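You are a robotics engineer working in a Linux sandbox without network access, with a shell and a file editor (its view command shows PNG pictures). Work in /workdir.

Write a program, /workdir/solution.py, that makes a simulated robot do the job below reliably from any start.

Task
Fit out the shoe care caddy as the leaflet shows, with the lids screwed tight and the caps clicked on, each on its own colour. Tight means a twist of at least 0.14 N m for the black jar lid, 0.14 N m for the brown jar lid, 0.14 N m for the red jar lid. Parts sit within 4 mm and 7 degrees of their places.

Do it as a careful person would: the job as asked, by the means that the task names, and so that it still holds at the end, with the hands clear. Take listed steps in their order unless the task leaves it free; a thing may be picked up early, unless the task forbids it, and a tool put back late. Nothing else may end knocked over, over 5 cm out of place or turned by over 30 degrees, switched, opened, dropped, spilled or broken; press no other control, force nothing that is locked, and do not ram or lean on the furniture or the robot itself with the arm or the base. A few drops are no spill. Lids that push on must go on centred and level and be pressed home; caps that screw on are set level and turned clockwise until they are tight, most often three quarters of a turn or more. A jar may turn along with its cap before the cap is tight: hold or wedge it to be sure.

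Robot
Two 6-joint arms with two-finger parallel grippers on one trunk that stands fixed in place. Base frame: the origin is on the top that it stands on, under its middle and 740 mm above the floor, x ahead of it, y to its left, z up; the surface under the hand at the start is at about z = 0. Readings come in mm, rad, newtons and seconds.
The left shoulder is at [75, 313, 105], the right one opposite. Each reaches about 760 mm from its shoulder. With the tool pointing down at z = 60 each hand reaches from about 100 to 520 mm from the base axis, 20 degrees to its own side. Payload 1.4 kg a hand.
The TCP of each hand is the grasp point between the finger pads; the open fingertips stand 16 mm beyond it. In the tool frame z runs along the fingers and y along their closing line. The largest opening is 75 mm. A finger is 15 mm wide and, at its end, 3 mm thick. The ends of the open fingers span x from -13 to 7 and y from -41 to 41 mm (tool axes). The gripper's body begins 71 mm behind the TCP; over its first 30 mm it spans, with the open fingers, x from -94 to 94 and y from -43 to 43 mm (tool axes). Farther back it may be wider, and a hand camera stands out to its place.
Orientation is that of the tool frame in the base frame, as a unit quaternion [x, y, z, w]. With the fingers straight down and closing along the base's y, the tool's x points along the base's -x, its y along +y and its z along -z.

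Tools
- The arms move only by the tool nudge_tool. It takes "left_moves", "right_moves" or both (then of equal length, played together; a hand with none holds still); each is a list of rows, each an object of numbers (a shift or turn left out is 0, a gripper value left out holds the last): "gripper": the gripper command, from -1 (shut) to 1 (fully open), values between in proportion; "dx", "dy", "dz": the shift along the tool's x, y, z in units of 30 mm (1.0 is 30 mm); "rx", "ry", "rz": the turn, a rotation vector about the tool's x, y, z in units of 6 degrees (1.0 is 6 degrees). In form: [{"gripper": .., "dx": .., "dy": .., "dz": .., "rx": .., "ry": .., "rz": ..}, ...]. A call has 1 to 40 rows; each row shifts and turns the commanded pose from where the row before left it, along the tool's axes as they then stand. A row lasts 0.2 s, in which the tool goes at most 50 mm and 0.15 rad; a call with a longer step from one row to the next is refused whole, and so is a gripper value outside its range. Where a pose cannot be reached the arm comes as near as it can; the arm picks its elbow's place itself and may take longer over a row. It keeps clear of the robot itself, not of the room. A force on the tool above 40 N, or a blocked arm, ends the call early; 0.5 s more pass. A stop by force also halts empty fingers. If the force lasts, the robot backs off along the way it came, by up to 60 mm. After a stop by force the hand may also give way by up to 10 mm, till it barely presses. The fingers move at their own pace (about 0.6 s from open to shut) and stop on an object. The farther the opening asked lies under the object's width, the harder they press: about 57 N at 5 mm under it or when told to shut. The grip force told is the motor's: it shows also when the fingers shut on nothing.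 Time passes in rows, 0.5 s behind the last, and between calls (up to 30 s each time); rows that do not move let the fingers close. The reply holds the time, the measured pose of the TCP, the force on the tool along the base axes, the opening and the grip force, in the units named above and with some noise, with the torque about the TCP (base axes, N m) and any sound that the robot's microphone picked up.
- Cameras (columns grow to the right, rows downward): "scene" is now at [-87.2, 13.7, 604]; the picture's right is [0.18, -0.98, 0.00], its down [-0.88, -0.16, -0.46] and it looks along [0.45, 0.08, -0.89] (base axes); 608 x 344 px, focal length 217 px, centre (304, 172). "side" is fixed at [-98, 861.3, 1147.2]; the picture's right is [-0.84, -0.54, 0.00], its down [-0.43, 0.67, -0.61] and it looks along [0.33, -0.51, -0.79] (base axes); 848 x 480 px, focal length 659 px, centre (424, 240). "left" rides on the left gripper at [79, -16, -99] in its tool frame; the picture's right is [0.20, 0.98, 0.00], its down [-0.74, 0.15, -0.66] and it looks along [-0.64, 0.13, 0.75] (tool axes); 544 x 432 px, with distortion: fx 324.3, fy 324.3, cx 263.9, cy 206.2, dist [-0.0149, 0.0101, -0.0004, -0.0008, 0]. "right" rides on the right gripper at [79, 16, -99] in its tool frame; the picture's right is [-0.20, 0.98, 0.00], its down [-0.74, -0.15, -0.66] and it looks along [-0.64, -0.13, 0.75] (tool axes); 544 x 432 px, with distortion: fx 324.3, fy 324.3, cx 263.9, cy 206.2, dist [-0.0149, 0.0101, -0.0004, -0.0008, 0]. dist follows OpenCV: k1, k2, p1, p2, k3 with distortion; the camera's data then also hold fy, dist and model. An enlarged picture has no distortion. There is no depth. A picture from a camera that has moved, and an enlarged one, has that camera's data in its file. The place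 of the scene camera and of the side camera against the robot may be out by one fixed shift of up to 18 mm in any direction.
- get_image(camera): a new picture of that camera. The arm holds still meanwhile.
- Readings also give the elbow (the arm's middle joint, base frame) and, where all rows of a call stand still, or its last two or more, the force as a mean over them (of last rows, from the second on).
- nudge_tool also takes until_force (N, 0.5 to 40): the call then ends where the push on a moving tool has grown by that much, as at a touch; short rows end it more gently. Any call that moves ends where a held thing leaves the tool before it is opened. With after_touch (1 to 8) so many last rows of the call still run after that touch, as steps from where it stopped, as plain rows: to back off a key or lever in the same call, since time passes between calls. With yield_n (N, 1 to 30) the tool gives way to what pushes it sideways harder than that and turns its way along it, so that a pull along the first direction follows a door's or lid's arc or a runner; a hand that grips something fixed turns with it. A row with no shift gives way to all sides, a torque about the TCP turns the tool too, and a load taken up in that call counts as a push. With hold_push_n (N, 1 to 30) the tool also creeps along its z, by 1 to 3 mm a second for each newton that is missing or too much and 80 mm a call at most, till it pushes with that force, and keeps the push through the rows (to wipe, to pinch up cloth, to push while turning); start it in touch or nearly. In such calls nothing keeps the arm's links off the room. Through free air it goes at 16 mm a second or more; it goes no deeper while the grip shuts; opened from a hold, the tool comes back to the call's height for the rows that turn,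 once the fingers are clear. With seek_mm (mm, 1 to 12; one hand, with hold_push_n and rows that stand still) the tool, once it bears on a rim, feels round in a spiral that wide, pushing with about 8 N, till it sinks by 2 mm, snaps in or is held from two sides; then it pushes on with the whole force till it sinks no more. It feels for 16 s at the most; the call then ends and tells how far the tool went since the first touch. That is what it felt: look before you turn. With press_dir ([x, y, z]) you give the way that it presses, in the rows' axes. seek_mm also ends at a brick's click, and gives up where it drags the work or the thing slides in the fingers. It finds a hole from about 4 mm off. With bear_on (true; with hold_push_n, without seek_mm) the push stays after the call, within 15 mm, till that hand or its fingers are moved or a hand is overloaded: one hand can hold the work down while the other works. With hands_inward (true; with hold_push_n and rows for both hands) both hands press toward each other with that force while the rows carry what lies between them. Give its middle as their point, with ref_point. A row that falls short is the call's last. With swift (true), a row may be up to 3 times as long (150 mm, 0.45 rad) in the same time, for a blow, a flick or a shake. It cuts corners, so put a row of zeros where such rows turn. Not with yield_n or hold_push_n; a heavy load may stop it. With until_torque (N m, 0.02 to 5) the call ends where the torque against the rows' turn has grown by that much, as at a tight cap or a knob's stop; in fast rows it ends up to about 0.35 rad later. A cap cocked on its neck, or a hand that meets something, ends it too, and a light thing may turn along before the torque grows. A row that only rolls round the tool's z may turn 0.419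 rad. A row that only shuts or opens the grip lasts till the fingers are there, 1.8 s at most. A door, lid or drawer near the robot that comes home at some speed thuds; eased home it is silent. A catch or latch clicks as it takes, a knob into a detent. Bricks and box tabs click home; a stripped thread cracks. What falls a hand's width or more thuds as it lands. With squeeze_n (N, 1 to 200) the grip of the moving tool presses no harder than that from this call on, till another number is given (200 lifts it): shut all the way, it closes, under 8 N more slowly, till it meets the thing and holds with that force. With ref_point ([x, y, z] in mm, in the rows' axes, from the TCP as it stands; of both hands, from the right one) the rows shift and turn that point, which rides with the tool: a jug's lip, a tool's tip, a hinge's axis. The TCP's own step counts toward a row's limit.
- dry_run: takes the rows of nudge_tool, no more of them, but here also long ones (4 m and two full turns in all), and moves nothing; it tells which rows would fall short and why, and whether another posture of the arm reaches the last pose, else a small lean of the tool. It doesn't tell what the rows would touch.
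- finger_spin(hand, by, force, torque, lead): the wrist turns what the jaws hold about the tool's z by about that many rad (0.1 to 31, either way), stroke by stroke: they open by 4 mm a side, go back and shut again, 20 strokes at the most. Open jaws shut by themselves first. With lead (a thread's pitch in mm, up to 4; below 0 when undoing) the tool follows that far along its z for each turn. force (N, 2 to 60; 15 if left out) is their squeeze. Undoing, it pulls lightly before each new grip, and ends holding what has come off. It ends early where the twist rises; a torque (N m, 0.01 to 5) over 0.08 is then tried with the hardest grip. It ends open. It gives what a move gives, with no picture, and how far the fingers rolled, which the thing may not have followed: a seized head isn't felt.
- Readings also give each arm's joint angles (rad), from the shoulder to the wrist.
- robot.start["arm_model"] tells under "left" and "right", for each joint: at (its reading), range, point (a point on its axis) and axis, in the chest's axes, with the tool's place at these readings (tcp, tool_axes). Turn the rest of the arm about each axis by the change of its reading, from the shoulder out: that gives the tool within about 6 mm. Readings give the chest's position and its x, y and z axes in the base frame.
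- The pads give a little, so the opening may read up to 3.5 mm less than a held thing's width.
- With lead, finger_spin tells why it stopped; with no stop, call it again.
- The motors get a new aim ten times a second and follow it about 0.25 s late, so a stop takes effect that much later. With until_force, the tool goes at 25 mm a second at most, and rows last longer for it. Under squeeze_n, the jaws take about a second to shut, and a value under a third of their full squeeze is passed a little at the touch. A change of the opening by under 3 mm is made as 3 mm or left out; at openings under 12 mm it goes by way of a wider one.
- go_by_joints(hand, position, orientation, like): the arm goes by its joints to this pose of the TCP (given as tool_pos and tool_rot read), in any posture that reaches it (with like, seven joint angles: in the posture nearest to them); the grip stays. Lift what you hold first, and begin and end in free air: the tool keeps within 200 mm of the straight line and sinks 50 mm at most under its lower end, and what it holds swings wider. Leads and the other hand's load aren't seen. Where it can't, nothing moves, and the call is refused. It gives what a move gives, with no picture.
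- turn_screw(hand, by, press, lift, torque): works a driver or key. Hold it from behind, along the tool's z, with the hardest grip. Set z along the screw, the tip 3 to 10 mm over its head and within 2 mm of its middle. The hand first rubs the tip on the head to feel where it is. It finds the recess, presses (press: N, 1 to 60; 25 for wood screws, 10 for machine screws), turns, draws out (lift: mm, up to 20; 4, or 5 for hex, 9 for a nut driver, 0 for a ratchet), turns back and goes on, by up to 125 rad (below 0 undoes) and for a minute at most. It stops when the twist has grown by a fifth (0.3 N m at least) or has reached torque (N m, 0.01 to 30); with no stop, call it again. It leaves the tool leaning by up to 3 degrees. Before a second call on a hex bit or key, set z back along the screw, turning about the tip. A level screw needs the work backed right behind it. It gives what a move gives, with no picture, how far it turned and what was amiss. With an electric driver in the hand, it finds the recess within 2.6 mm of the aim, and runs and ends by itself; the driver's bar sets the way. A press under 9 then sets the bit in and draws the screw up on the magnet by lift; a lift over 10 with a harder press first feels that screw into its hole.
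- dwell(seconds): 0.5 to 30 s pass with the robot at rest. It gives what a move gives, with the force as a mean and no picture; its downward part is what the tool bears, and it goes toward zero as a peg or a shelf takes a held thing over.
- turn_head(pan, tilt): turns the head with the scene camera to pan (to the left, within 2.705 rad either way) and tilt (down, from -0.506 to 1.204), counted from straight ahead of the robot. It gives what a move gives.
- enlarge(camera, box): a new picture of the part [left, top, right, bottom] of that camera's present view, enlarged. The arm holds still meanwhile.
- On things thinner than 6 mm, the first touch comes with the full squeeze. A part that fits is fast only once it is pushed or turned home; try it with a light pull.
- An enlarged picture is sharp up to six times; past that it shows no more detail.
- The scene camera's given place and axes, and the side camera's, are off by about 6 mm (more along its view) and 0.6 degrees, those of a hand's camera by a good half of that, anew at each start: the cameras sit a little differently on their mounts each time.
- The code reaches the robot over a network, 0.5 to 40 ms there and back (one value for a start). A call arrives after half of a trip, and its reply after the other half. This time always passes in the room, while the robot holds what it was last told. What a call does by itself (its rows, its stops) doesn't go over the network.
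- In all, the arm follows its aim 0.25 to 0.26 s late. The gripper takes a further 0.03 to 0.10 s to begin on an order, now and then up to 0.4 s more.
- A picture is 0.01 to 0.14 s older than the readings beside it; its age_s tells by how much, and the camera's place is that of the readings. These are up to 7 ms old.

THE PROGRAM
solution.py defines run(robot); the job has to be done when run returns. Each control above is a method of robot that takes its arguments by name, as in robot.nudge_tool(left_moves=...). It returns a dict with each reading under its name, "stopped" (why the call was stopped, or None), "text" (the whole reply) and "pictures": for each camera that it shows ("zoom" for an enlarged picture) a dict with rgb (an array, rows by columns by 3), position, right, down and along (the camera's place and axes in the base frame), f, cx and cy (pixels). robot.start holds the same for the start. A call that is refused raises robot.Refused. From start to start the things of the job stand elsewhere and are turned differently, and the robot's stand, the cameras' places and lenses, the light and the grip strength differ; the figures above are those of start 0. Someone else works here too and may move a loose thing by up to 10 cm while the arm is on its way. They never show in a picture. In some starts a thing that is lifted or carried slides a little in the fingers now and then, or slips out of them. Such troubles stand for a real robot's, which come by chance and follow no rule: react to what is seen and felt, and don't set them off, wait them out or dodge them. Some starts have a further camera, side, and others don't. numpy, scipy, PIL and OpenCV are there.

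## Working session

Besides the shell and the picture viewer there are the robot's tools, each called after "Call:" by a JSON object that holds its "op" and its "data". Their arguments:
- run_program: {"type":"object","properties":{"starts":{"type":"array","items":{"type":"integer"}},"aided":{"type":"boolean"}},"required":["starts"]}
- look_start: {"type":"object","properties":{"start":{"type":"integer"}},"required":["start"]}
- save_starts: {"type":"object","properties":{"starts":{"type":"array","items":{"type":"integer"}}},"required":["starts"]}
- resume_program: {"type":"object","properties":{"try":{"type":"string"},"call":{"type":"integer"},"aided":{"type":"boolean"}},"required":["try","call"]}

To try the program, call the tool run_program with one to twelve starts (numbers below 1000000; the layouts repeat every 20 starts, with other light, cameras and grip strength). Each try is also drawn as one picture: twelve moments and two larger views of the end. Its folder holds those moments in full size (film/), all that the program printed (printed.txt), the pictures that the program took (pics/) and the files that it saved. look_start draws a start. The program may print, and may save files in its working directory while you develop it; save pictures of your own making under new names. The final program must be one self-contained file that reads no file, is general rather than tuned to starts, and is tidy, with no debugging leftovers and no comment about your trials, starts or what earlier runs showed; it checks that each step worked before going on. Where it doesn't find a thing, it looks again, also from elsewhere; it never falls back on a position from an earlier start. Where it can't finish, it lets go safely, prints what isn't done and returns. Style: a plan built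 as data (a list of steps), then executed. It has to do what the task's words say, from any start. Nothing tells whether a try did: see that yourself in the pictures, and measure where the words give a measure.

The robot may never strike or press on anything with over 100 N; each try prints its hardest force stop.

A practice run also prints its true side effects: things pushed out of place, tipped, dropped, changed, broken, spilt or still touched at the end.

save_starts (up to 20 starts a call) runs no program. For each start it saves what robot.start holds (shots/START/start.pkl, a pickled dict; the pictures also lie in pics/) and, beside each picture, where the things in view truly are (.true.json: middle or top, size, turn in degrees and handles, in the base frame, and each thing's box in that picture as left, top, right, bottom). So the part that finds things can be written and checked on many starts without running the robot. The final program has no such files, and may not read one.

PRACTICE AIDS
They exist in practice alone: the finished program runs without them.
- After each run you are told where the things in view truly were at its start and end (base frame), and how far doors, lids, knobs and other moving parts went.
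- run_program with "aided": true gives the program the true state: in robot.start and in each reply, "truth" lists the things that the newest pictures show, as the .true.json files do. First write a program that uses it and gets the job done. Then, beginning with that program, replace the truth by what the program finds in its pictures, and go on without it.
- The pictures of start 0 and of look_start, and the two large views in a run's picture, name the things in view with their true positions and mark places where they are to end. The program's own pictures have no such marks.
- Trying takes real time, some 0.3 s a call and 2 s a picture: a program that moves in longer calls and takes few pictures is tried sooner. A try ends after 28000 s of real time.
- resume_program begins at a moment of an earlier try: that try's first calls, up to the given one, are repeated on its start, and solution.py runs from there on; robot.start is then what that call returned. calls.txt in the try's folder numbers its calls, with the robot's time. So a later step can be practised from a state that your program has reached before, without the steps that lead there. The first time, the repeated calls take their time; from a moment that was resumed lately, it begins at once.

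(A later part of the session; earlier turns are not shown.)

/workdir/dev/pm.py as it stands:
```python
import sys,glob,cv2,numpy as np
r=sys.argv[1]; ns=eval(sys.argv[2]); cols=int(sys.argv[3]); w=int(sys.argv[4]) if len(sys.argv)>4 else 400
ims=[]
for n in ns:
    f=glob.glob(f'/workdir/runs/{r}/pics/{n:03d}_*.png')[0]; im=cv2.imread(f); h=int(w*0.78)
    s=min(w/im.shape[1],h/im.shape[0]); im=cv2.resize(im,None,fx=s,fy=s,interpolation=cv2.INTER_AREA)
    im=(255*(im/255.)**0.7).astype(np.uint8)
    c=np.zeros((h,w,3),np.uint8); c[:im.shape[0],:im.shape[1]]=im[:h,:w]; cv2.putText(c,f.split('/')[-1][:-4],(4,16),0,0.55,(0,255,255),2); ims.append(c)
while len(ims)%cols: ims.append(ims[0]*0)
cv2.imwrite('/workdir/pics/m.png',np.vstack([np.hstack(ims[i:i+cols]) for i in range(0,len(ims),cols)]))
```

Call:
{"op": "run_program", "data": {"starts": [107,108,109,110,111,112,113,114,115,116]}}

```text
start 107: the program ran to its end; ended at 1251 s after 706 calls; force stops 0; side effects: none; picture: runs/053_start107/film.png
truly, at the start (base frame, mm): shoe care caddy middle [272.0, 1.0, 25.0], turned -152.0 degrees; slotted divider middle [394.0, 341.0, 29.0], turned -88.0 degrees; slotted divider middle [339.0, 340.0, 29.0], turned -88.0 degrees; handle panel middle [449.0, 343.0, 66.0], turned -88.0 degrees; black dauber middle [270.0, 372.0, 64.0], turned -88.0 degrees; brown dauber middle [273.0, 302.0, 64.0], turned -88.0 degrees; red dauber middle [268.0, 442.0, 64.0], turned -88.0 degrees; shoe horn middle [275.0, 237.0, 64.0], turned -88.0 degrees; black polish jar middle [376.0, -213.0, 31.0], turned 11.0 degrees; brown polish jar middle [346.0, -303.0, 31.0], turned -90.0 degrees; red polish jar middle [327.0, -399.0, 31.0], turned -110.0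 degrees; white cleaner bottle middle [431.0, -333.0, 55.0], turned -90.0 degrees; blue gloss bottle middle [460.0, -406.0, 55.0], turned 26.0 degrees; black jar lid middle [219.0, -310.0, 14.0], turned 21.0 degrees; brown jar lid middle [239.0, -401.0, 16.0], turned -114.0 degrees; red jar lid middle [263.0, -220.0, 16.0], turned -90.0 degrees
truly, at the end (base frame, mm): shoe care caddy middle [273.0, 0.0, 25.0], turned -152.0 degrees; slotted divider middle [314.0, 22.0, 29.0], turned 118.0 degrees; slotted divider middle [231.0, -23.0, 29.0], turned 118.0 degrees; handle panel middle [272.0, 0.0, 66.0], turned 28.0 degrees; black dauber middle [399.0, 11.0, 64.0], turned -138.0 degrees; brown dauber middle [315.0, -33.0, 64.0], turned -179.0 degrees; red dauber middle [231.0, -77.0, 64.0], turned 102.0 degrees; shoe horn middle [278.0, -53.0, 64.0], turned -153.0 degrees; black polish jar middle [336.0, 84.0, 31.0], turned -38.0 degrees; brown polish jar middle [251.0, 39.0, 31.0], turned -35.0 degrees; red polish jar middle [168.0, -4.0, 31.0], turned -46.0 degrees; white cleaner bottle middle [363.0, -8.0, 55.0], turned -29.0 degrees; blue gloss bottle middle [194.0, -97.0, 55.0], turned 97.0 degrees; black jar lid middle [336.0, 84.0, 50.0], turned -127.0 degrees; brown jar lid middle [251.0, 39.0, 50.0], turned -80.0 degrees; red jar lid middle [168.0, -4.0, 50.0], turned 164.0 degrees
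The caddy is fitted out.

start 108: the program ran to its end; ended at 1437 s after 812 calls; force stops 0; side effects: none; picture: runs/053_start108/film.png
truly, at the start (base frame, mm): shoe care caddy middle [295.0, 131.0, 25.0], turned 0.0 degrees; slotted divider middle [387.0, 433.0, 29.0], turned -90.0 degrees; slotted divider middle [332.0, 433.0, 29.0], turned -90.0 degrees; handle panel middle [442.0, 433.0, 66.0], turned -90.0 degrees; black dauber middle [265.0, 468.0, 64.0], turned -90.0 degrees; brown dauber middle [265.0, 398.0, 64.0], turned -90.0 degrees; red dauber middle [265.0, 538.0, 64.0], turned -90.0 degrees; shoe horn middle [265.0, 333.0, 64.0], turned -90.0 degrees; black polish jar middle [331.0, -113.0, 31.0], turned -91.0 degrees; brown polish jar middle [335.0, -210.0, 31.0], turned 16.0 degrees; red polish jar middle [325.0, -293.0, 31.0], turned 109.0 degrees; white cleaner bottle middle [433.0, -219.0, 55.0], turned -35.0 degrees; blue gloss bottle middle [412.0, -287.0, 55.0], turned -91.0 degrees; black jar lid middle [246.0, -194.0, 16.0], turned -91.0 degrees; brown jar lid middle [231.0, -292.0, 16.0], turned -177.0 degrees; red jar lid middle [248.0, -111.0, 16.0], turned -91.0 degrees
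truly, at the end (base frame, mm): shoe care caddy middle [295.0, 132.0, 25.0], turned -1.0 degrees; slotted divider middle [248.0, 133.0, 29.0], turned 89.0 degrees; slotted divider middle [343.0, 132.0, 29.0], turned 89.0 degrees; handle panel middle [296.0, 132.0, 66.0], turned 179.0 degrees; black dauber middle [179.0, 183.0, 64.0], turned -160.0 degrees; brown dauber middle [273.0, 181.0, 64.0], turned -150.0 degrees; red dauber middle [368.0, 180.0, 64.0], turned -160.0 degrees; shoe horn middle [315.0, 181.0, 64.0], turned 179.0 degrees; black polish jar middle [200.0, 89.0, 31.0], turned -158.0 degrees; brown polish jar middle [295.0, 88.0, 31.0], turned 21.0 degrees; red polish jar middle [389.0, 86.0, 31.0], turned 114.0 degrees; white cleaner bottle middle [220.0, 182.0, 55.0], turned 75.0 degrees; blue gloss bottle middle [410.0, 180.0, 55.0], turned -41.0 degrees; black jar lid middle [200.0, 89.0, 50.0], turned 52.0 degrees; brown jar lid middle [295.0, 88.0, 50.0], turned -122.0 degrees; red jar lid middle [389.0, 86.0, 50.0], turned 13.0 degrees
handle panel: the handle panel doesn't go in
blue cap: the blue cap has swung in the fingers
black dauber: the black dauber is not as it was put
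black dauber: the black dauber is not where it was
The caddy is fitted out.

start 109: the program ran to its end; ended at 1444 s after 776 calls; force stops 0; side effects: none; picture: runs/053_start109/film.png
truly, at the start (base frame, mm): shoe care caddy middle [330.0, 59.0, 25.0], turned -177.0 degrees; slotted divider middle [386.0, 441.0, 29.0], turned -89.0 degrees; slotted divider middle [331.0, 440.0, 29.0], turned -89.0 degrees; handle panel middle [441.0, 443.0, 66.0], turned -89.0 degrees; black dauber middle [263.0, 473.0, 64.0], turned -89.0 degrees; brown dauber middle [265.0, 403.0, 64.0], turned -89.0 degrees; red dauber middle [262.0, 543.0, 64.0], turned -89.0 degrees; shoe horn middle [267.0, 338.0, 64.0], turned -89.0 degrees; black polish jar middle [340.0, -115.0, 31.0], turned -89.0 degrees; brown polish jar middle [341.0, -198.0, 31.0], turned -89.0 degrees; red polish jar middle [357.0, -287.0, 31.0], turned -44.0 degrees; white cleaner bottle middle [516.0, -228.0, 15.0], turned 92.0 degrees; blue gloss bottle middle [427.0, -287.0, 55.0], turned -89.0 degrees; black jar lid middle [258.0, -200.0, 16.0], turned -89.0 degrees; brown jar lid middle [259.0, -283.0, 16.0], turned -89.0 degrees; red jar lid middle [242.0, -122.0, 16.0], turned 7.0 degrees
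truly, at the end (base frame, mm): shoe care caddy middle [331.0, 57.0, 25.0], turned -178.0 degrees; slotted divider middle [378.0, 59.0, 29.0], turned 92.0 degrees; slotted divider middle [284.0, 55.0, 29.0], turned 92.0 degrees; handle panel middle [331.0, 57.0, 66.0], turned -178.0 degrees; black dauber middle [449.0, 13.0, 64.0], turned -178.0 degrees; brown dauber middle [355.0, 9.0, 64.0], turned -139.0 degrees; red dauber middle [260.0, 5.0, 64.0], turned -139.0 degrees; shoe horn middle [312.0, 8.0, 64.0], turned -177.0 degrees; black polish jar middle [424.0, 105.0, 31.0], turned 86.0 degrees; brown polish jar middle [330.0, 102.0, 31.0], turned 138.0 degrees; red polish jar middle [235.0, 97.0, 31.0], turned -100.0 degrees; white cleaner bottle middle [408.0, 11.0, 55.0], turned 88.0 degrees; blue gloss bottle middle [220.0, 4.0, 55.0], turned -59.0 degrees; black jar lid middle [424.0, 105.0, 50.0], turned 36.0 degrees; brown jar lid middle [330.0, 102.0, 50.0], turned 99.0 degrees; red jar lid middle [235.0, 97.0, 50.0], turned 142.0 degrees
white cap: the white cap is not where it was
The caddy is fitted out.

start 110: the program ran to its end; ended at 2052 s after 920 calls; force stops 0; side effects: none; picture: runs/053_start110/film.png
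truly, at the start (base frame, mm): shoe care caddy middle [265.0, 105.0, 25.0], turned 14.0 degrees; slotted divider middle [338.0, 434.0, 29.0], turned -92.0 degrees; slotted divider middle [283.0, 436.0, 29.0], turned -92.0 degrees; handle panel middle [393.0, 431.0, 66.0], turned -92.0 degrees; black dauber middle [217.0, 474.0, 64.0], turned -92.0 degrees; brown dauber middle [214.0, 404.0, 64.0], turned -92.0 degrees; red dauber middle [220.0, 544.0, 64.0], turned -92.0 degrees; shoe horn middle [212.0, 339.0, 64.0], turned -92.0 degrees; black polish jar middle [331.0, -116.0, 31.0], turned 126.0 degrees; brown polish jar middle [292.0, -191.0, 31.0], turned -91.0 degrees; red polish jar middle [291.0, -274.0, 31.0], turned -91.0 degrees; white cleaner bottle middle [409.0, -206.0, 55.0], turned 118.0 degrees; blue gloss bottle middle [351.0, -212.0, 55.0], turned -1.0 degrees; black jar lid middle [183.0, -171.0, 16.0], turned -18.0 degrees; brown jar lid middle [177.0, -293.0, 14.0], turned -8.0 degrees; red jar lid middle [180.0, -85.0, 14.0], turned 90.0 degrees
truly, at the end (base frame, mm): shoe care caddy middle [263.0, 106.0, 25.0], turned 14.0 degrees; slotted divider middle [218.0, 94.0, 29.0], turned 104.0 degrees; slotted divider middle [310.0, 117.0, 29.0], turned 104.0 degrees; handle panel middle [264.0, 105.0, 66.0], turned -166.0 degrees; black dauber middle [-38.0, 451.0, 11.0], turned -149.0 degrees; brown dauber middle [214.0, 404.0, 64.0], turned -92.0 degrees; red dauber middle [220.0, 544.0, 64.0], turned -92.0 degrees; shoe horn middle [212.0, 339.0, 64.0], turned -92.0 degrees; black polish jar middle [182.0, 38.0, 31.0], turned 17.0 degrees; brown polish jar middle [274.0, 63.0, 31.0], turned -73.0 degrees; red polish jar middle [367.0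, 85.0, 31.0], turned -125.0 degrees; white cleaner bottle middle [178.0, 135.0, 55.0], turned -152.0 degrees; blue gloss bottle middle [361.0, 180.0, 55.0], turned 39.0 degrees; black jar lid middle [182.0, 38.0, 50.0], turned -177.0 degrees; brown jar lid middle [274.0, 63.0, 50.0], turned 151.0 degrees; red jar lid middle [367.0, 85.0, 50.0], turned 146.0 degrees
black dauber: the black dauber doesn't go in
black dauber: the black dauber doesn't go in
black dauber: the black dauber is not as it was put
black dauber: the black dauber is not where it was
black dauber: the black dauber is not where it was
black dauber: the black dauber is not where it was
black dauber: the black dauber is not where it was
the black dauber could not be fitted
Not done: black dauber, brown dauber, red dauber, shoe horn

start 111: the program ran to its end; ended at 1122 s after 412 calls; force stops 1, the hardest at 56 N; side effects: none; picture: runs/053_start111/film.png
truly, at the start (base frame, mm): shoe care caddy middle [269.0, 74.0, 25.0], turned 163.0 degrees; slotted divider middle [351.0, 385.0, 29.0], turned -89.0 degrees; slotted divider middle [296.0, 384.0, 29.0], turned -89.0 degrees; handle panel middle [406.0, 386.0, 66.0], turned -89.0 degrees; black dauber middle [229.0, 418.0, 64.0], turned -89.0 degrees; brown dauber middle [230.0, 348.0, 64.0], turned -89.0 degrees; red dauber middle [228.0, 488.0, 64.0], turned -89.0 degrees; shoe horn middle [230.0, 283.0, 64.0], turned -89.0 degrees; black polish jar middle [309.0, -132.0, 31.0], turned 136.0 degrees; brown polish jar middle [290.0, -236.0, 31.0], turned -94.0 degrees; red polish jar middle [290.0, -334.0, 31.0], turned -29.0 degrees; white cleaner bottle middle [373.0, -273.0, 55.0], turned -94.0 degrees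; blue gloss bottle middle [368.0, -332.0, 55.0], turned -94.0 degrees; black jar lid middle [207.0, -230.0, 16.0], turned -94.0 degrees; brown jar lid middle [181.0, -315.0, 16.0], turned -8.0 degrees; red jar lid middle [196.0, -135.0, 16.0], turned 164.0 degrees
truly, at the end (base frame, mm): shoe care caddy middle [269.0, 74.0, 25.0], turned 163.0 degrees; slotted divider middle [315.0, 60.0, 29.0], turned -107.0 degrees; slotted divider middle [224.0, 87.0, 29.0], turned 73.0 degrees; handle panel middle [270.0, 73.0, 66.0], turned 163.0 degrees; black dauber middle [229.0, 418.0, 64.0], turned -89.0 degrees; brown dauber middle [230.0, 348.0, 64.0], turned -89.0 degrees; red dauber middle [228.0, 488.0, 64.0], turned -89.0 degrees; shoe horn middle [230.0, 283.0, 64.0], turned -89.0 degrees; black polish jar middle [373.0, 90.0, 31.0], turned 47.0 degrees; brown polish jar middle [282.0, 117.0, 31.0], turned -5.0 degrees; red polish jar middle [192.0, 144.0, 31.0], turned 31.0 degrees; white cleaner bottle middle [373.0, -273.0, 55.0], turned -94.0 degrees; blue gloss bottle middle [368.0, -332.0, 55.0], turned -94.0 degrees; black jar lid middle [275.0, -293.0, 16.0], turned -94.0 degrees; brown jar lid middle [181.0, -315.0, 16.0], turned -8.0 degrees; red jar lid middle [196.0, -135.0, 16.0], turned 164.0 degrees
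black lid: the black lid is not where it was
black lid: the black lid can't be reached
black lid: the black lid can't be reached
black lid: the black lid is not to be seen
black lid: the left arm was stopped on its way: stopped in row 23 (left hand): the force on the tool passed its limit at 56 N (the readings are from after the stop); the commanded pose is now the measured one
black lid: the black lid can't be reached
black lid: the black lid can't be reached
the black lid could not be fitted
Not done: black lid, brown lid, red lid, white bottle, blue bottle, white cap, blue cap, black dauber, brown dauber, red dauber, shoe horn

start 112: the program ran to its end; ended at 1462 s after 797 calls; force stops 0; side effects: none; picture: runs/053_start112/film.png
truly, at the start (base frame, mm): shoe care caddy middle [330.0, 9.0, 25.0], turned -96.0 degrees; slotted divider middle [337.0, 333.0, 29.0], turned -90.0 degrees; slotted divider middle [282.0, 333.0, 29.0], turned -90.0 degrees; handle panel middle [392.0, 333.0, 66.0], turned -90.0 degrees; black dauber middle [215.0, 368.0, 64.0], turned -90.0 degrees; brown dauber middle [215.0, 298.0, 64.0], turned -90.0 degrees; red dauber middle [215.0, 438.0, 64.0], turned -90.0 degrees; shoe horn middle [215.0, 233.0, 64.0], turned -90.0 degrees; black polish jar middle [293.0, -210.0, 31.0], turned -90.0 degrees; brown polish jar middle [293.0, -293.0, 31.0], turned -90.0 degrees; red polish jar middle [280.0, -363.0, 31.0], turned 16.0 degrees; white cleaner bottle middle [378.0, -323.0, 55.0], turned -90.0 degrees; blue gloss bottle middle [374.0, -394.0, 55.0], turned 24.0 degrees; black jar lid middle [170.0, -284.0, 15.0], turned -80.0 degrees; brown jar lid middle [193.0, -382.0, 16.0], turned -156.0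 degrees; red jar lid middle [210.0, -210.0, 16.0], turned -90.0 degrees
truly, at the end (base frame, mm): shoe care caddy middle [333.0, 10.0, 25.0], turned -96.0 degrees; slotted divider middle [338.0, 56.0, 29.0], turned 174.0 degrees; slotted divider middle [328.0, -38.0, 29.0], turned 174.0 degrees; handle panel middle [333.0, 9.0, 66.0], turned 84.0 degrees; black dauber middle [395.0, 120.0, 64.0], turned 140.0 degrees; brown dauber middle [384.0, 27.0, 64.0], turned -180.0 degrees; red dauber middle [374.0, -68.0, 64.0], turned 99.0 degrees; shoe horn middle [380.0, -15.0, 64.0], turned -96.0 degrees; black polish jar middle [299.0, 109.0, 31.0], turned -157.0 degrees; brown polish jar middle [288.0, 15.0, 31.0], turned -101.0 degrees; red polish jar middle [278.0, -80.0, 31.0], turned 7.0 degrees; white cleaner bottle middle [390.0, 80.0, 55.0], turned -61.0 degrees; blue gloss bottle middle [370.0, -108.0, 55.0], turned 95.0 degrees; black jar lid middle [299.0, 109.0, 50.0], turned -125.0 degrees; brown jar lid middle [288.0, 15.0, 50.0], turned 42.0 degrees; red jar lid middle [278.0, -80.0, 50.0], turned 31.0 degrees
brown lid: the brown lid slipped out of the fingers
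brown lid: the brown lid is not where it was
blue cap: the blue cap slipped out of the fingers
The caddy is fitted out.

start 113: the program ran to its end; ended at 1318 s after 730 calls; force stops 0; side effects: none; picture: runs/053_start113/film.png
truly, at the start (base frame, mm): shoe care caddy middle [312.0, 24.0, 25.0], turned -13.0 degrees; slotted divider middle [387.0, 333.0, 29.0], turned -90.0 degrees; slotted divider middle [332.0, 333.0, 29.0], turned -90.0 degrees; handle panel middle [442.0, 333.0, 66.0], turned -90.0 degrees; black dauber middle [265.0, 368.0, 64.0], turned -90.0 degrees; brown dauber middle [265.0, 298.0, 64.0], turned -90.0 degrees; red dauber middle [265.0, 438.0, 64.0], turned -90.0 degrees; shoe horn middle [265.0, 233.0, 64.0], turned -90.0 degrees; black polish jar middle [357.0, -159.0, 28.0], turned 135.0 degrees; brown polish jar middle [347.0, -295.0, 31.0], turned -90.0 degrees; red polish jar middle [483.0, -396.0, 28.0], turned 37.0 degrees; white cleaner bottle middle [432.0, -325.0, 55.0], turned -90.0 degrees; blue gloss bottle middle [404.0, -386.0, 55.0], turned 79.0 degrees; black jar lid middle [225.0, -307.0, 15.0], turned -170.0 degrees; brown jar lid middle [264.0, -378.0, 16.0], turned -90.0 degrees; red jar lid middle [224.0, -199.0, 15.0], turned 5.0 degrees
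truly, at the end (base frame, mm): shoe care caddy middle [312.0, 27.0, 25.0], turned -13.0 degrees; slotted divider middle [266.0, 37.0, 29.0], turned 77.0 degrees; slotted divider middle [358.0, 16.0, 29.0], turned 77.0 degrees; handle panel middle [312.0, 26.0, 66.0], turned 167.0 degrees; black dauber middle [209.0, 101.0, 64.0], turned -150.0 degrees; brown dauber middle [302.0, 79.0, 64.0], turned -160.0 degrees; red dauber middle [394.0, 58.0, 64.0], turned -170.0 degrees; shoe horn middle [343.0, 70.0, 64.0], turned -13.0 degrees; black polish jar middle [209.0, 5.0, 31.0], turned -133.0 degrees; brown polish jar middle [301.0, -17.0, 31.0], turned -87.0 degrees; red polish jar middle [394.0, -38.0, 31.0], turned 47.0 degrees; white cleaner bottle middle [249.0, 91.0, 55.0], turned 30.0 degrees; blue gloss bottle middle [434.0, 49.0, 55.0], turned 147.0 degrees; black jar lid middle [209.0, 5.0, 50.0], turned -168.0 degrees; brown jar lid middle [301.0, -17.0, 50.0], turned -25.0 degrees; red jar lid middle [394.0, -38.0, 50.0], turned 86.0 degrees
The caddy is fitted out.

start 114: the program ran to its end; ended at 1153 s after 665 calls; force stops 0; side effects: none; picture: runs/053_start114/film.png
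truly, at the start (base frame, mm): shoe care caddy middle [259.0, 71.0, 25.0], turned -1.0 degrees; slotted divider middle [390.0, 338.0, 29.0], turned -89.0 degrees; slotted divider middle [335.0, 337.0, 29.0], turned -89.0 degrees; handle panel middle [445.0, 340.0, 66.0], turned -89.0 degrees; black dauber middle [267.0, 371.0, 64.0], turned -89.0 degrees; brown dauber middle [269.0, 301.0, 64.0], turned -89.0 degrees; red dauber middle [266.0, 441.0, 64.0], turned -89.0 degrees; shoe horn middle [270.0, 236.0, 64.0], turned -89.0 degrees; black polish jar middle [331.0, -218.0, 31.0], turned -90.0 degrees; brown polish jar middle [330.0, -301.0, 31.0], turned -90.0 degrees; red polish jar middle [330.0, -384.0, 31.0], turned -90.0 degrees; white cleaner bottle middle [448.0, -342.0, 55.0], turned 85.0 degrees; blue gloss bottle middle [470.0, -423.0, 47.0], turned -92.0 degrees; black jar lid middle [247.0, -301.0, 16.0], turned -90.0 degrees; brown jar lid middle [250.0, -374.0, 16.0], turned 86.0 degrees; red jar lid middle [217.0, -200.0, 15.0], turned -137.0 degrees
truly, at the end (base frame, mm): shoe care caddy middle [258.0, 73.0, 25.0], turned -1.0 degrees; slotted divider middle [211.0, 74.0, 29.0], turned 89.0 degrees; slotted divider middle [306.0, 72.0, 29.0], turned 89.0 degrees; handle panel middle [259.0, 73.0, 66.0], turned 179.0 degrees; black dauber middle [142.0, 124.0, 64.0], turned -149.0 degrees; brown dauber middle [237.0, 122.0, 64.0], turned -138.0 degrees; red dauber middle [332.0, 121.0, 64.0], turned -149.0 degrees; shoe horn middle [279.0, 122.0, 64.0], turned 0.0 degrees; black polish jar middle [162.0, 31.0, 31.0], turned -119.0 degrees; brown polish jar middle [257.0, 28.0, 31.0], turned -62.0 degrees; red polish jar middle [352.0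, 27.0, 31.0], turned -52.0 degrees; white cleaner bottle middle [184.0, 124.0, 55.0], turned -176.0 degrees; blue gloss bottle middle [374.0, 119.0, 55.0], turned 48.0 degrees; black jar lid middle [162.0, 31.0, 50.0], turned -179.0 degrees; brown jar lid middle [257.0, 28.0, 50.0], turned -175.0 degrees; red jar lid middle [352.0, 27.0, 50.0], turned -9.0 degrees
The caddy is fitted out.

start 115: the program ran to its end; ended at 1279 s after 732 calls; force stops 0; side effects: none; picture: runs/053_start115/film.png
truly, at the start (base frame, mm): shoe care caddy middle [253.0, 68.0, 25.0], turned 177.0 degrees; slotted divider middle [390.0, 340.0, 29.0], turned -88.0 degrees; slotted divider middle [335.0, 338.0, 29.0], turned -88.0 degrees; handle panel middle [445.0, 342.0, 66.0], turned -88.0 degrees; black dauber middle [267.0, 371.0, 64.0], turned -88.0 degrees; brown dauber middle [269.0, 301.0, 64.0], turned -88.0 degrees; red dauber middle [265.0, 441.0, 64.0], turned -88.0 degrees; shoe horn middle [272.0, 236.0, 64.0], turned -88.0 degrees; black polish jar middle [336.0, -197.0, 31.0], turned -87.0 degrees; brown polish jar middle [359.0, -291.0, 31.0], turned -61.0 degrees; red polish jar middle [345.0, -363.0, 31.0], turned -87.0 degrees; white cleaner bottle middle [427.0, -305.0, 55.0], turned -87.0 degrees; blue gloss bottle middle [443.0, -358.0, 55.0], turned 122.0 degrees; black jar lid middle [217.0, -291.0, 15.0], turned -163.0 degrees; brown jar lid middle [272.0, -392.0, 16.0], turned -4.0 degrees; red jar lid middle [233.0, -197.0, 16.0], turned -151.0 degrees
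truly, at the end (base frame, mm): shoe care caddy middle [253.0, 67.0, 25.0], turned 176.0 degrees; slotted divider middle [300.0, 64.0, 29.0], turned 86.0 degrees; slotted divider middle [206.0, 70.0, 29.0], turned 86.0 degrees; handle panel middle [253.0, 68.0, 66.0], turned 176.0 degrees; black dauber middle [366.0, 11.0, 64.0], turned -109.0 degrees; brown dauber middle [271.0, 18.0, 64.0], turned 172.0 degrees; red dauber middle [177.0, 24.0, 64.0], turned -178.0 degrees; shoe horn middle [229.0, 18.0, 64.0], turned -4.0 degrees; black polish jar middle [350.0, 106.0, 31.0], turned 45.0 degrees; brown polish jar middle [255.0, 112.0, 31.0], turned -58.0 degrees; red polish jar middle [160.0, 118.0, 31.0], turned -105.0 degrees; white cleaner bottle middle [325.0, 14.0, 55.0], turned 64.0 degrees; blue gloss bottle middle [137.0, 26.0, 55.0], turned -118.0 degrees; black jar lid middle [350.0, 106.0, 50.0], turned -22.0 degrees; brown jar lid middle [255.0, 112.0, 50.0], turned -11.0 degrees; red jar lid middle [160.0, 118.0, 50.0], turned 122.0 degrees
The caddy is fitted out.

start 116: the program ran to its end; ended at 1519 s after 828 calls; force stops 0; side effects: none; picture: runs/053_start116/film.png
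truly, at the start (base frame, mm): shoe care caddy middle [268.0, 111.0, 25.0], turned -91.0 degrees; slotted divider middle [377.0, 432.0, 29.0], turned -91.0 degrees; slotted divider middle [322.0, 433.0, 29.0], turned -91.0 degrees; handle panel middle [432.0, 432.0, 66.0], turned -91.0 degrees; black dauber middle [255.0, 469.0, 64.0], turned -91.0 degrees; brown dauber middle [254.0, 399.0, 64.0], turned -91.0 degrees; red dauber middle [256.0, 539.0, 64.0], turned -91.0 degrees; shoe horn middle [253.0, 334.0, 64.0], turned -91.0 degrees; black polish jar middle [347.0, -112.0, 31.0], turned -90.0 degrees; brown polish jar middle [347.0, -195.0, 31.0], turned -90.0 degrees; red polish jar middle [347.0, -278.0, 31.0], turned -90.0 degrees; white cleaner bottle middle [432.0, -225.0, 55.0], turned -90.0 degrees; blue gloss bottle middle [421.0, -311.0, 55.0], turned 66.0 degrees; black jar lid middle [273.0, -196.0, 16.0], turned -115.0 degrees; brown jar lid middle [234.0, -292.0, 16.0], turned 134.0 degrees; red jar lid middle [245.0, -95.0, 16.0], turned 49.0 degrees
truly, at the end (base frame, mm): shoe care caddy middle [270.0, 113.0, 25.0], turned -91.0 degrees; slotted divider middle [271.0, 160.0, 29.0], turned 179.0 degrees; slotted divider middle [269.0, 66.0, 29.0], turned 179.0 degrees; handle panel middle [270.0, 113.0, 66.0], turned 89.0 degrees; black dauber middle [321.0, 228.0, 64.0], turned 149.0 degrees; brown dauber middle [320.0, 134.0, 64.0], turned -162.0 degrees; red dauber middle [317.0, 38.0, 64.0], turned 119.0 degrees; shoe horn middle [319.0, 91.0, 64.0], turned 89.0 degrees; black polish jar middle [227.0, 208.0, 31.0], turned 118.0 degrees; brown polish jar middle [226.0, 114.0, 31.0], turned 2.0 degrees; red polish jar middle [223.0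, 20.0, 31.0], turned 0.0 degrees; white cleaner bottle middle [322.0, 188.0, 55.0], turned 0.0 degrees; blue gloss bottle middle [317.0, -2.0, 55.0], turned -174.0 degrees; black jar lid middle [227.0, 208.0, 50.0], turned 132.0 degrees; brown jar lid middle [226.0, 114.0, 50.0], turned 56.0 degrees; red jar lid middle [223.0, 20.0, 50.0], turned 159.0 degrees
black jar: the black jar slipped out of the fingers
red jar: the red jar is not where it was
The caddy is fitted out.
```

```bash
cd /workdir/runs; for r in 053_start111 053_start110; do ls $r/pics | grep png | tr '\n' ' ' | sed 's/.png//g; s/_zoom/z/g; s/_right/r/g; s/_left/l/g; s/_scene/S/g' > /tmp/$r.txt; done; cut -c330-1100 /tmp/053_start111.txt; echo; tr ' ' '\n' < /tmp/053_start110.txt | awk '$1+0>640 && $1+0<880' | tr '\n' ' '
```

```text
180r 182r 185r 187r 189r 190z 198r 199z 201r 205S 206z 207z 208z 209z 210z 211z 212z 213z 216l 220z 221z 222z 223z 224z 225z 226z 230r 231z 235z 236z 239l 240z 241z 245z 246z 248r 250r 251z 255S 256z 257z 258z 259z 260z 261z 262z 265r 266z 269z 270z 274l 275z 276z 279z 280z 283r 285r 286z 290S 291z 292z 293z 294z 295z 296z 297z 300r 303z 304z 308r 311z 312z 313z 314z 315z 316z 317z 321l 325r 330l 334r 336r 340l 342l 344l 347r 351l 353l 354z 355z 356z 357z 360S 361z 362z 363z 364z 365z 366z 367z 368z 369z 370z 371z 373l 375l 379S 380z 381z 382z 383z 384z 385z 386z 387z 389l 391l 393z 394z 395z 396z 397z 398z 399z 403r 406z 409l 411l 412z 414z 415z 416z 419S 420z 421z 422z 423z 424z 425z 426z 427z 429r 431r 433z 434z 435z 436z 437z 438z 439z 443l 446z 449r 453l 4

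642r 644r 646r 647z 657r 658z 663l 665l 669l 671l 673l 674z 678l 679z 689l 690z 694l 695z 698l 699z 701l 702z 710l 711z 719S 720z 721z 722z 724l 725z 727l 728z 734l 735z 741l 742z 748l 749z 755l 756z 764S 765z 766z 767z 769l 770z 772l 773z 777l 778z 787l 788z 791S 792z 793z 794z 795z 796z 798l 800l 802z 803z 805r 807z 808z 809z 810z 811z 812z 813z 817l 820z 823l 825l 828r 832l 837r 839r 842S 843z 844z 845z 846z 847z 848z 850r 852r 854z 855z 856z 857z 858z 859z 860z 863l 866z 868r 871z 873r 875r 877r 879r 
```

```bash
cd /workdir/dev; python pm.py 053_start111 "[201,213,216,220,221,222,230,235,239,240,248,250,251,262,265,266]" 4 380; cp ../pics/m.png ../pics/m1.png;  python pm.py 053_start110 "[671,673,674,679,698,699,727,728,769,770,777,778,787,788,795,798]" 4 380
```

```text
(no output)
```

View /workdir/pics/m1.png

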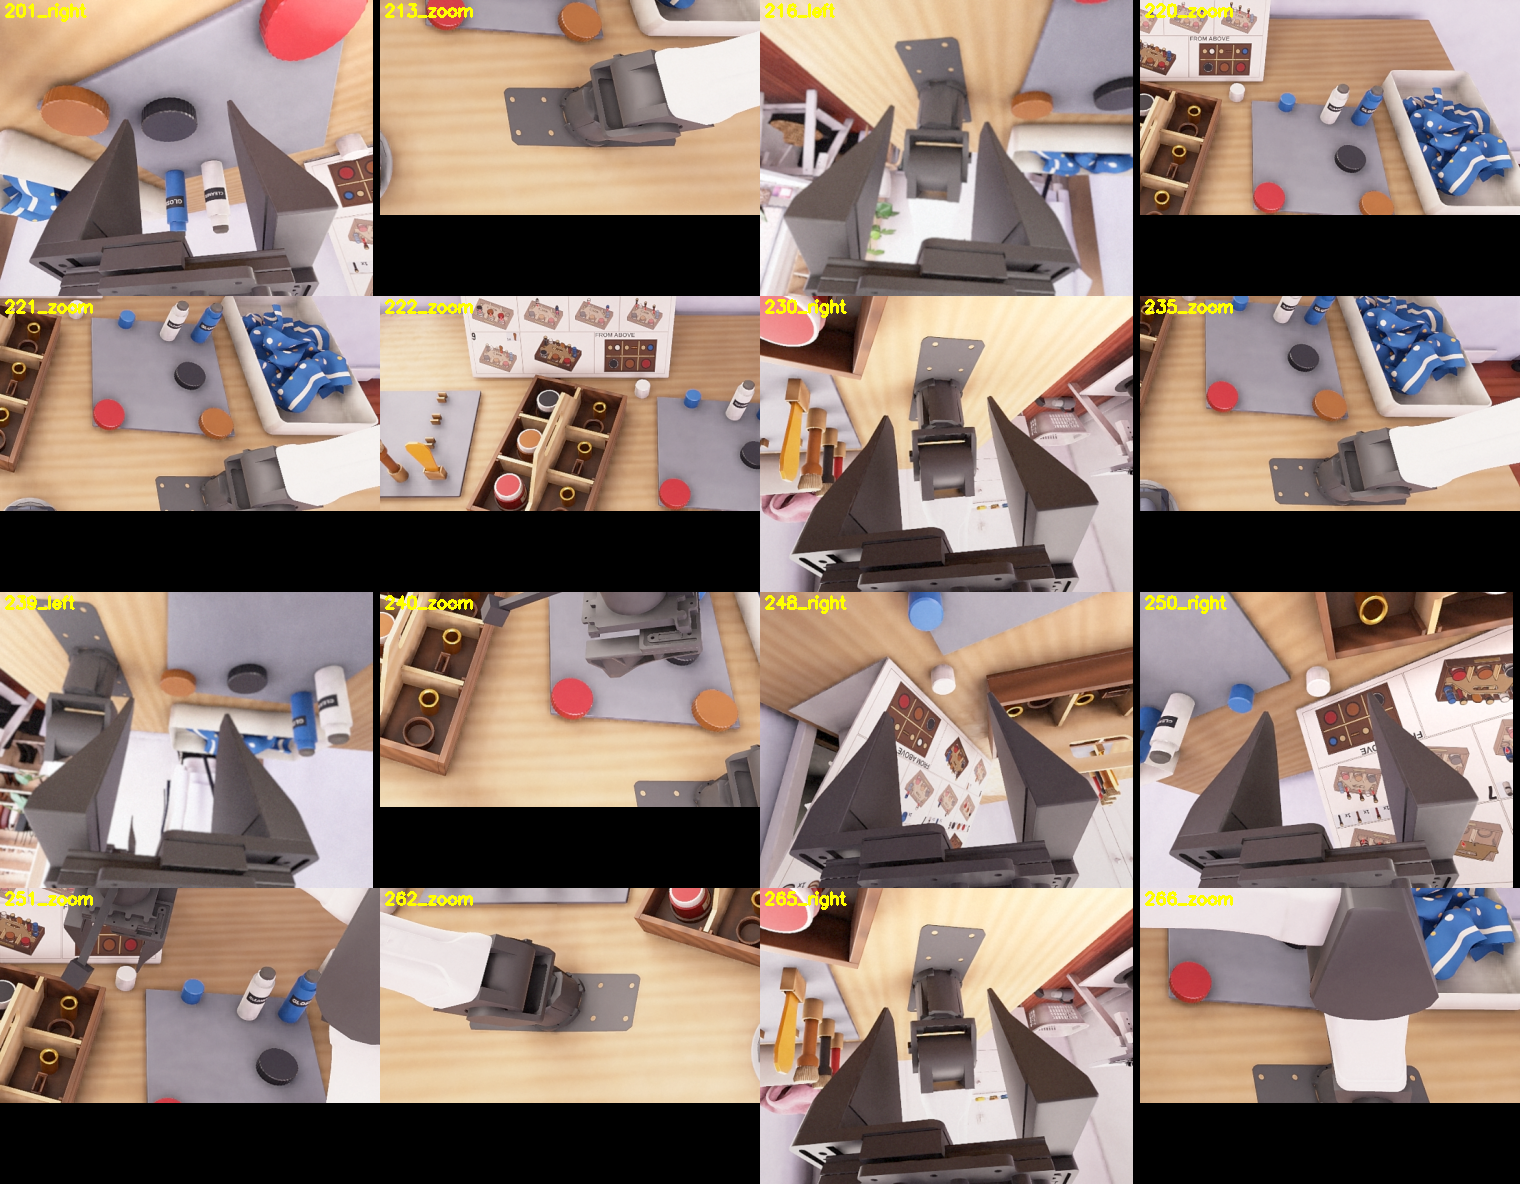

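View /workdir/pics/m.png

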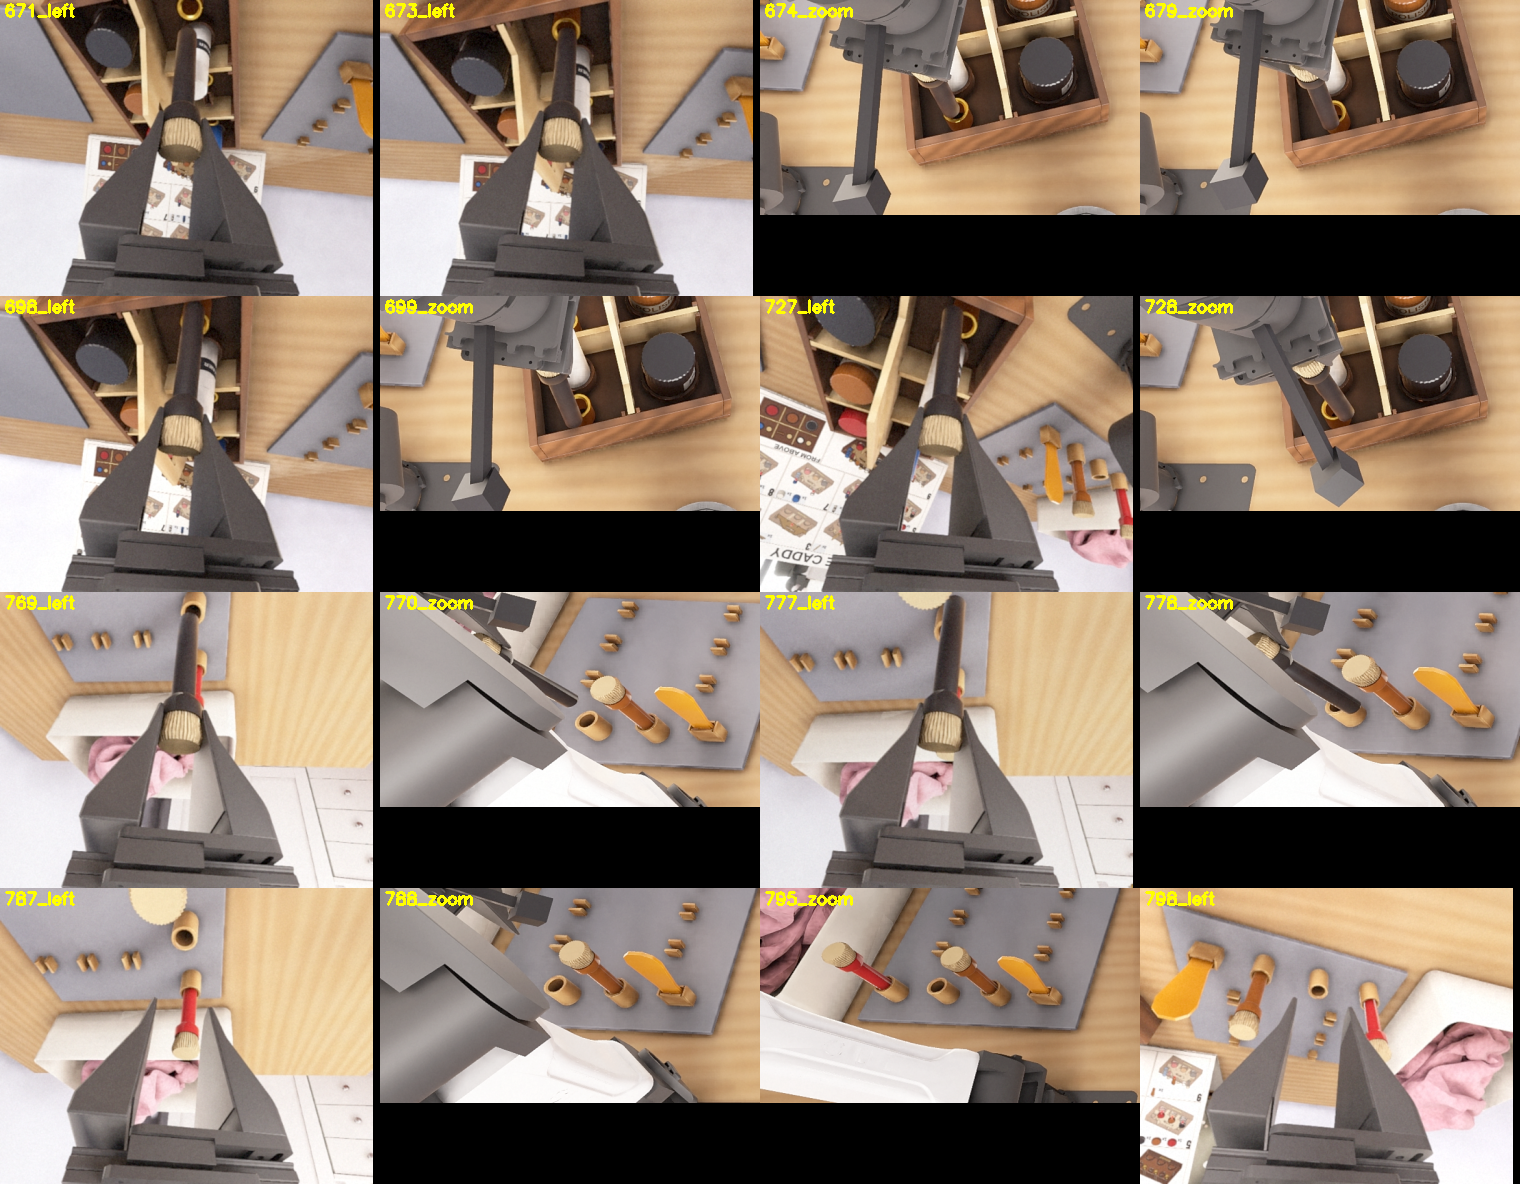

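```bash
cd /workdir/dev; ls; cmp clean_v2.txt ../solution.py && echo same; grep -n "out_of_reach\|FOOT" *.py | head -30; ls /workdir; ls /workdir/runs 2>/dev/null | tail -15
```

```text
__pycache__
b1.py
b2.py
b3.py
b4.py
b5.py
basic.py
belief.py
build.py
bundle.py
c1.pkl
c1.py
clean_v1.txt
clean_v2.txt
crop.py
d2.py
dbg.py
devlog.py
dims.py
drop.py
dry_rows.pkl
e1.py
e10.py
e11.py
e12.py
e13.py
e14.py
e15.py
e2.py
e3.py
e4.py
e9.py
e90.py
e91.py
e92.py
e93.py
ed.py
f1.py
f2.py
f3.pkl
f3.py
freeze
g0.py
g1.pkl
g1.py
g2.py
g3.pkl
g3.py
g4.py
g5.py
g6.py
g7.py
h1.py
h2.py
h3.py
h4.py
h5.py
h6.py
h7.py
handling.py
head.txt
hunt.py
ins.py
job.py
k0.py
k1.py
kin.py
l1.py
l2.py
lf
lg
lidf2.py
lidfeat.py
lidset.py
lidset2.py
lidshow.py
m1.py
mock.py
mock2.py
models.py
mont.py
offl.py
p1.py
p2.py
p3.py
parts.py
planning.py
pm.py
q1.py
q10.py
q11.py
q2.py
q3.py
q4.py
q5.py
q6.py
q7.py
q8.py
q9.py
r1.py
r2.py
r3.py
r4.py
r5.py
refit.py
rig.py
rs
s1.pkl
s1.py
s2.py
s3.py
s4.py
s5.py
s6.py
s7.py
s9.py
solid.py
spring.py
spring2.py
stub.txt
survey.py
t1.py
t2.pkl
t2.py
t3.py
t4.py
t5.py
tr
u1.py
u2.py
u3.py
u4.py
u5.py
u6.py
u7.py
u8.py
unused.py
vision.py
vision_v1.txt
vv.py
vz.py
w1.py
w2.py
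w3.py
w4.py
w5.py
x.py
y1.py
y10.py
y2.py
y3.py
y4.py
y5.py
y6.py
y7.py
y8.py
y9.py
same
belief.py:116:        self.foot = Node(belief, pose(FOOT[hand], rot("y", deg(-0.87))), spread_of([12, 5, 4], [0.4, 0.4, 0.1]))
belief.py:144:        stand = self.foot.local @ pose(-FOOT[self.hand])
belief.py:152:        actual = inverse(self.hand, shifted(inv(self.foot.local) @ nudged(tool, -self.errors[9:]), FOOT[self.hand]))
devlog.py:70:        if 'foot' not in a.__dict__: a.foot=belief.Node(job.belief,pose(FOOT[a.hand]),belief.spread_of(3,0.1))
e10.py:16:        self.foot = Node(belief, pose(FOOT[hand], rot("y", deg(-0.87))), spread_of([12, 5, 4], [0.4, 0.4, 0.1]))
e10.py:24:        stand = self.foot.local @ pose(-FOOT[self.hand])
e10.py:32:        actual = inverse(self.hand, shifted(inv(self.foot.local) @ nudged(tool, -self.errors[9:]), FOOT[self.hand]))
e10.py:54:FOOT = {hand: np.array([60.0, 300.0 * side, 105.0]) for hand, side in SIDE.items()}
e10.py:59:    shoulder = FOOT[hand] +''')
e10.py:60:sub('kin.py','np.array([base, shoulder,','np.array([FOOT[hand], shoulder,')
e10.py:61:sub('kin.py','- [60.0, 300.0 * SIDE[hand], 105.0]','- FOOT[hand]')
e10.py:66:sub('survey.py','np.array([60, 300 * SIDE[arm.hand], height]) +','np.r_[FOOT[arm.hand][:2], height] +')
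e10.py:67:sub('survey.py','point[:2] - [60, 300 * SIDE[arm.hand]], []','point[:2] - FOOT[arm.hand][:2], []')
e10.py:68:sub('handling.py','np.array([np.hypot(places[:, 0] - 60, places[:, 1] - 300 * side) for side in SIDE.values()])','np.array([np.linalg.norm((places - foot)[:, :2], axis=1) for foot in FOOT.values()])')
e10.py:71:                ways = [spot[:3, 3] - FOOT[arm.hand] for''')
e10.py:74:        if 'foot' not in a.__dict__: a.foot=belief.Node(job.belief,pose(FOOT[a.hand]),belief.spread_of(3,0.1))
e12.py:186:    place = np.r_[FOOT[arm.hand][:2], height] + radius * rot("z", swing)[:, 0]
e90.py:31:sub('hunt.py','''class Clues:''','''def out_of_reach(points):
e90.py:33:    return np.maximum(np.min([np.linalg.norm((points - foot)[:, :2], axis=1) for foot in FOOT.values()], 0) - 600, 0)
e90.py:37:sub('hunt.py','''0.02 * np.maximum(air.min(1) - 6, 0)''','''0.02 * (np.maximum(air.min(1) - 6, 0) + out_of_reach(places))''')
e90.py:40:        near = (np.linalg.norm(ground - self.middle, axis=1) < self.radius) & (out_of_reach(ground) < 50)
handling.py:22:        reach = np.array([np.linalg.norm((places - foot)[:, :2], axis=1) for foot in FOOT.values()])
hunt.py:16:def out_of_reach(points):
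hunt.py:18:    return np.maximum(np.min([np.linalg.norm((points - foot)[:, :2], axis=1) for foot in FOOT.values()], 0) - 600, 0)
hunt.py:77:        toll = 0.1 * np.clip(-air - 3, 0, 12).mean(1) + 0.02 * (np.maximum(air.min(1) - 6, 0) + out_of_reach(places))
hunt.py:85:        near = (np.linalg.norm(ground - self.middle, axis=1) < self.radius) & (out_of_reach(ground) < 50)
job.py:131:                ways = [spot[:3, 3] - FOOT[arm.hand] for spot in self.spots(part)] or [np.array([300, 0, 0])]
kin.py:78:FOOT = {hand: np.array([60.0, 300.0 * side, 105.0]) for hand, side in SIDE.items()}
kin.py:94:    shoulder = FOOT[hand] + 20.0 * swing[:, 0]
kin.py:101:    points = np.array([FOOT[hand], shoulder, elbow, knuckle, wrist, wrist])
bak
dev
frozen
pics
runs
shots
solution.py
start0
tab.py
tab.txt
m0_
m10_
m13_
m14_
m15_
m17_
m18_
m1_
m2_
m3_
m4_
m5_
m7_
m8_
m9_
```

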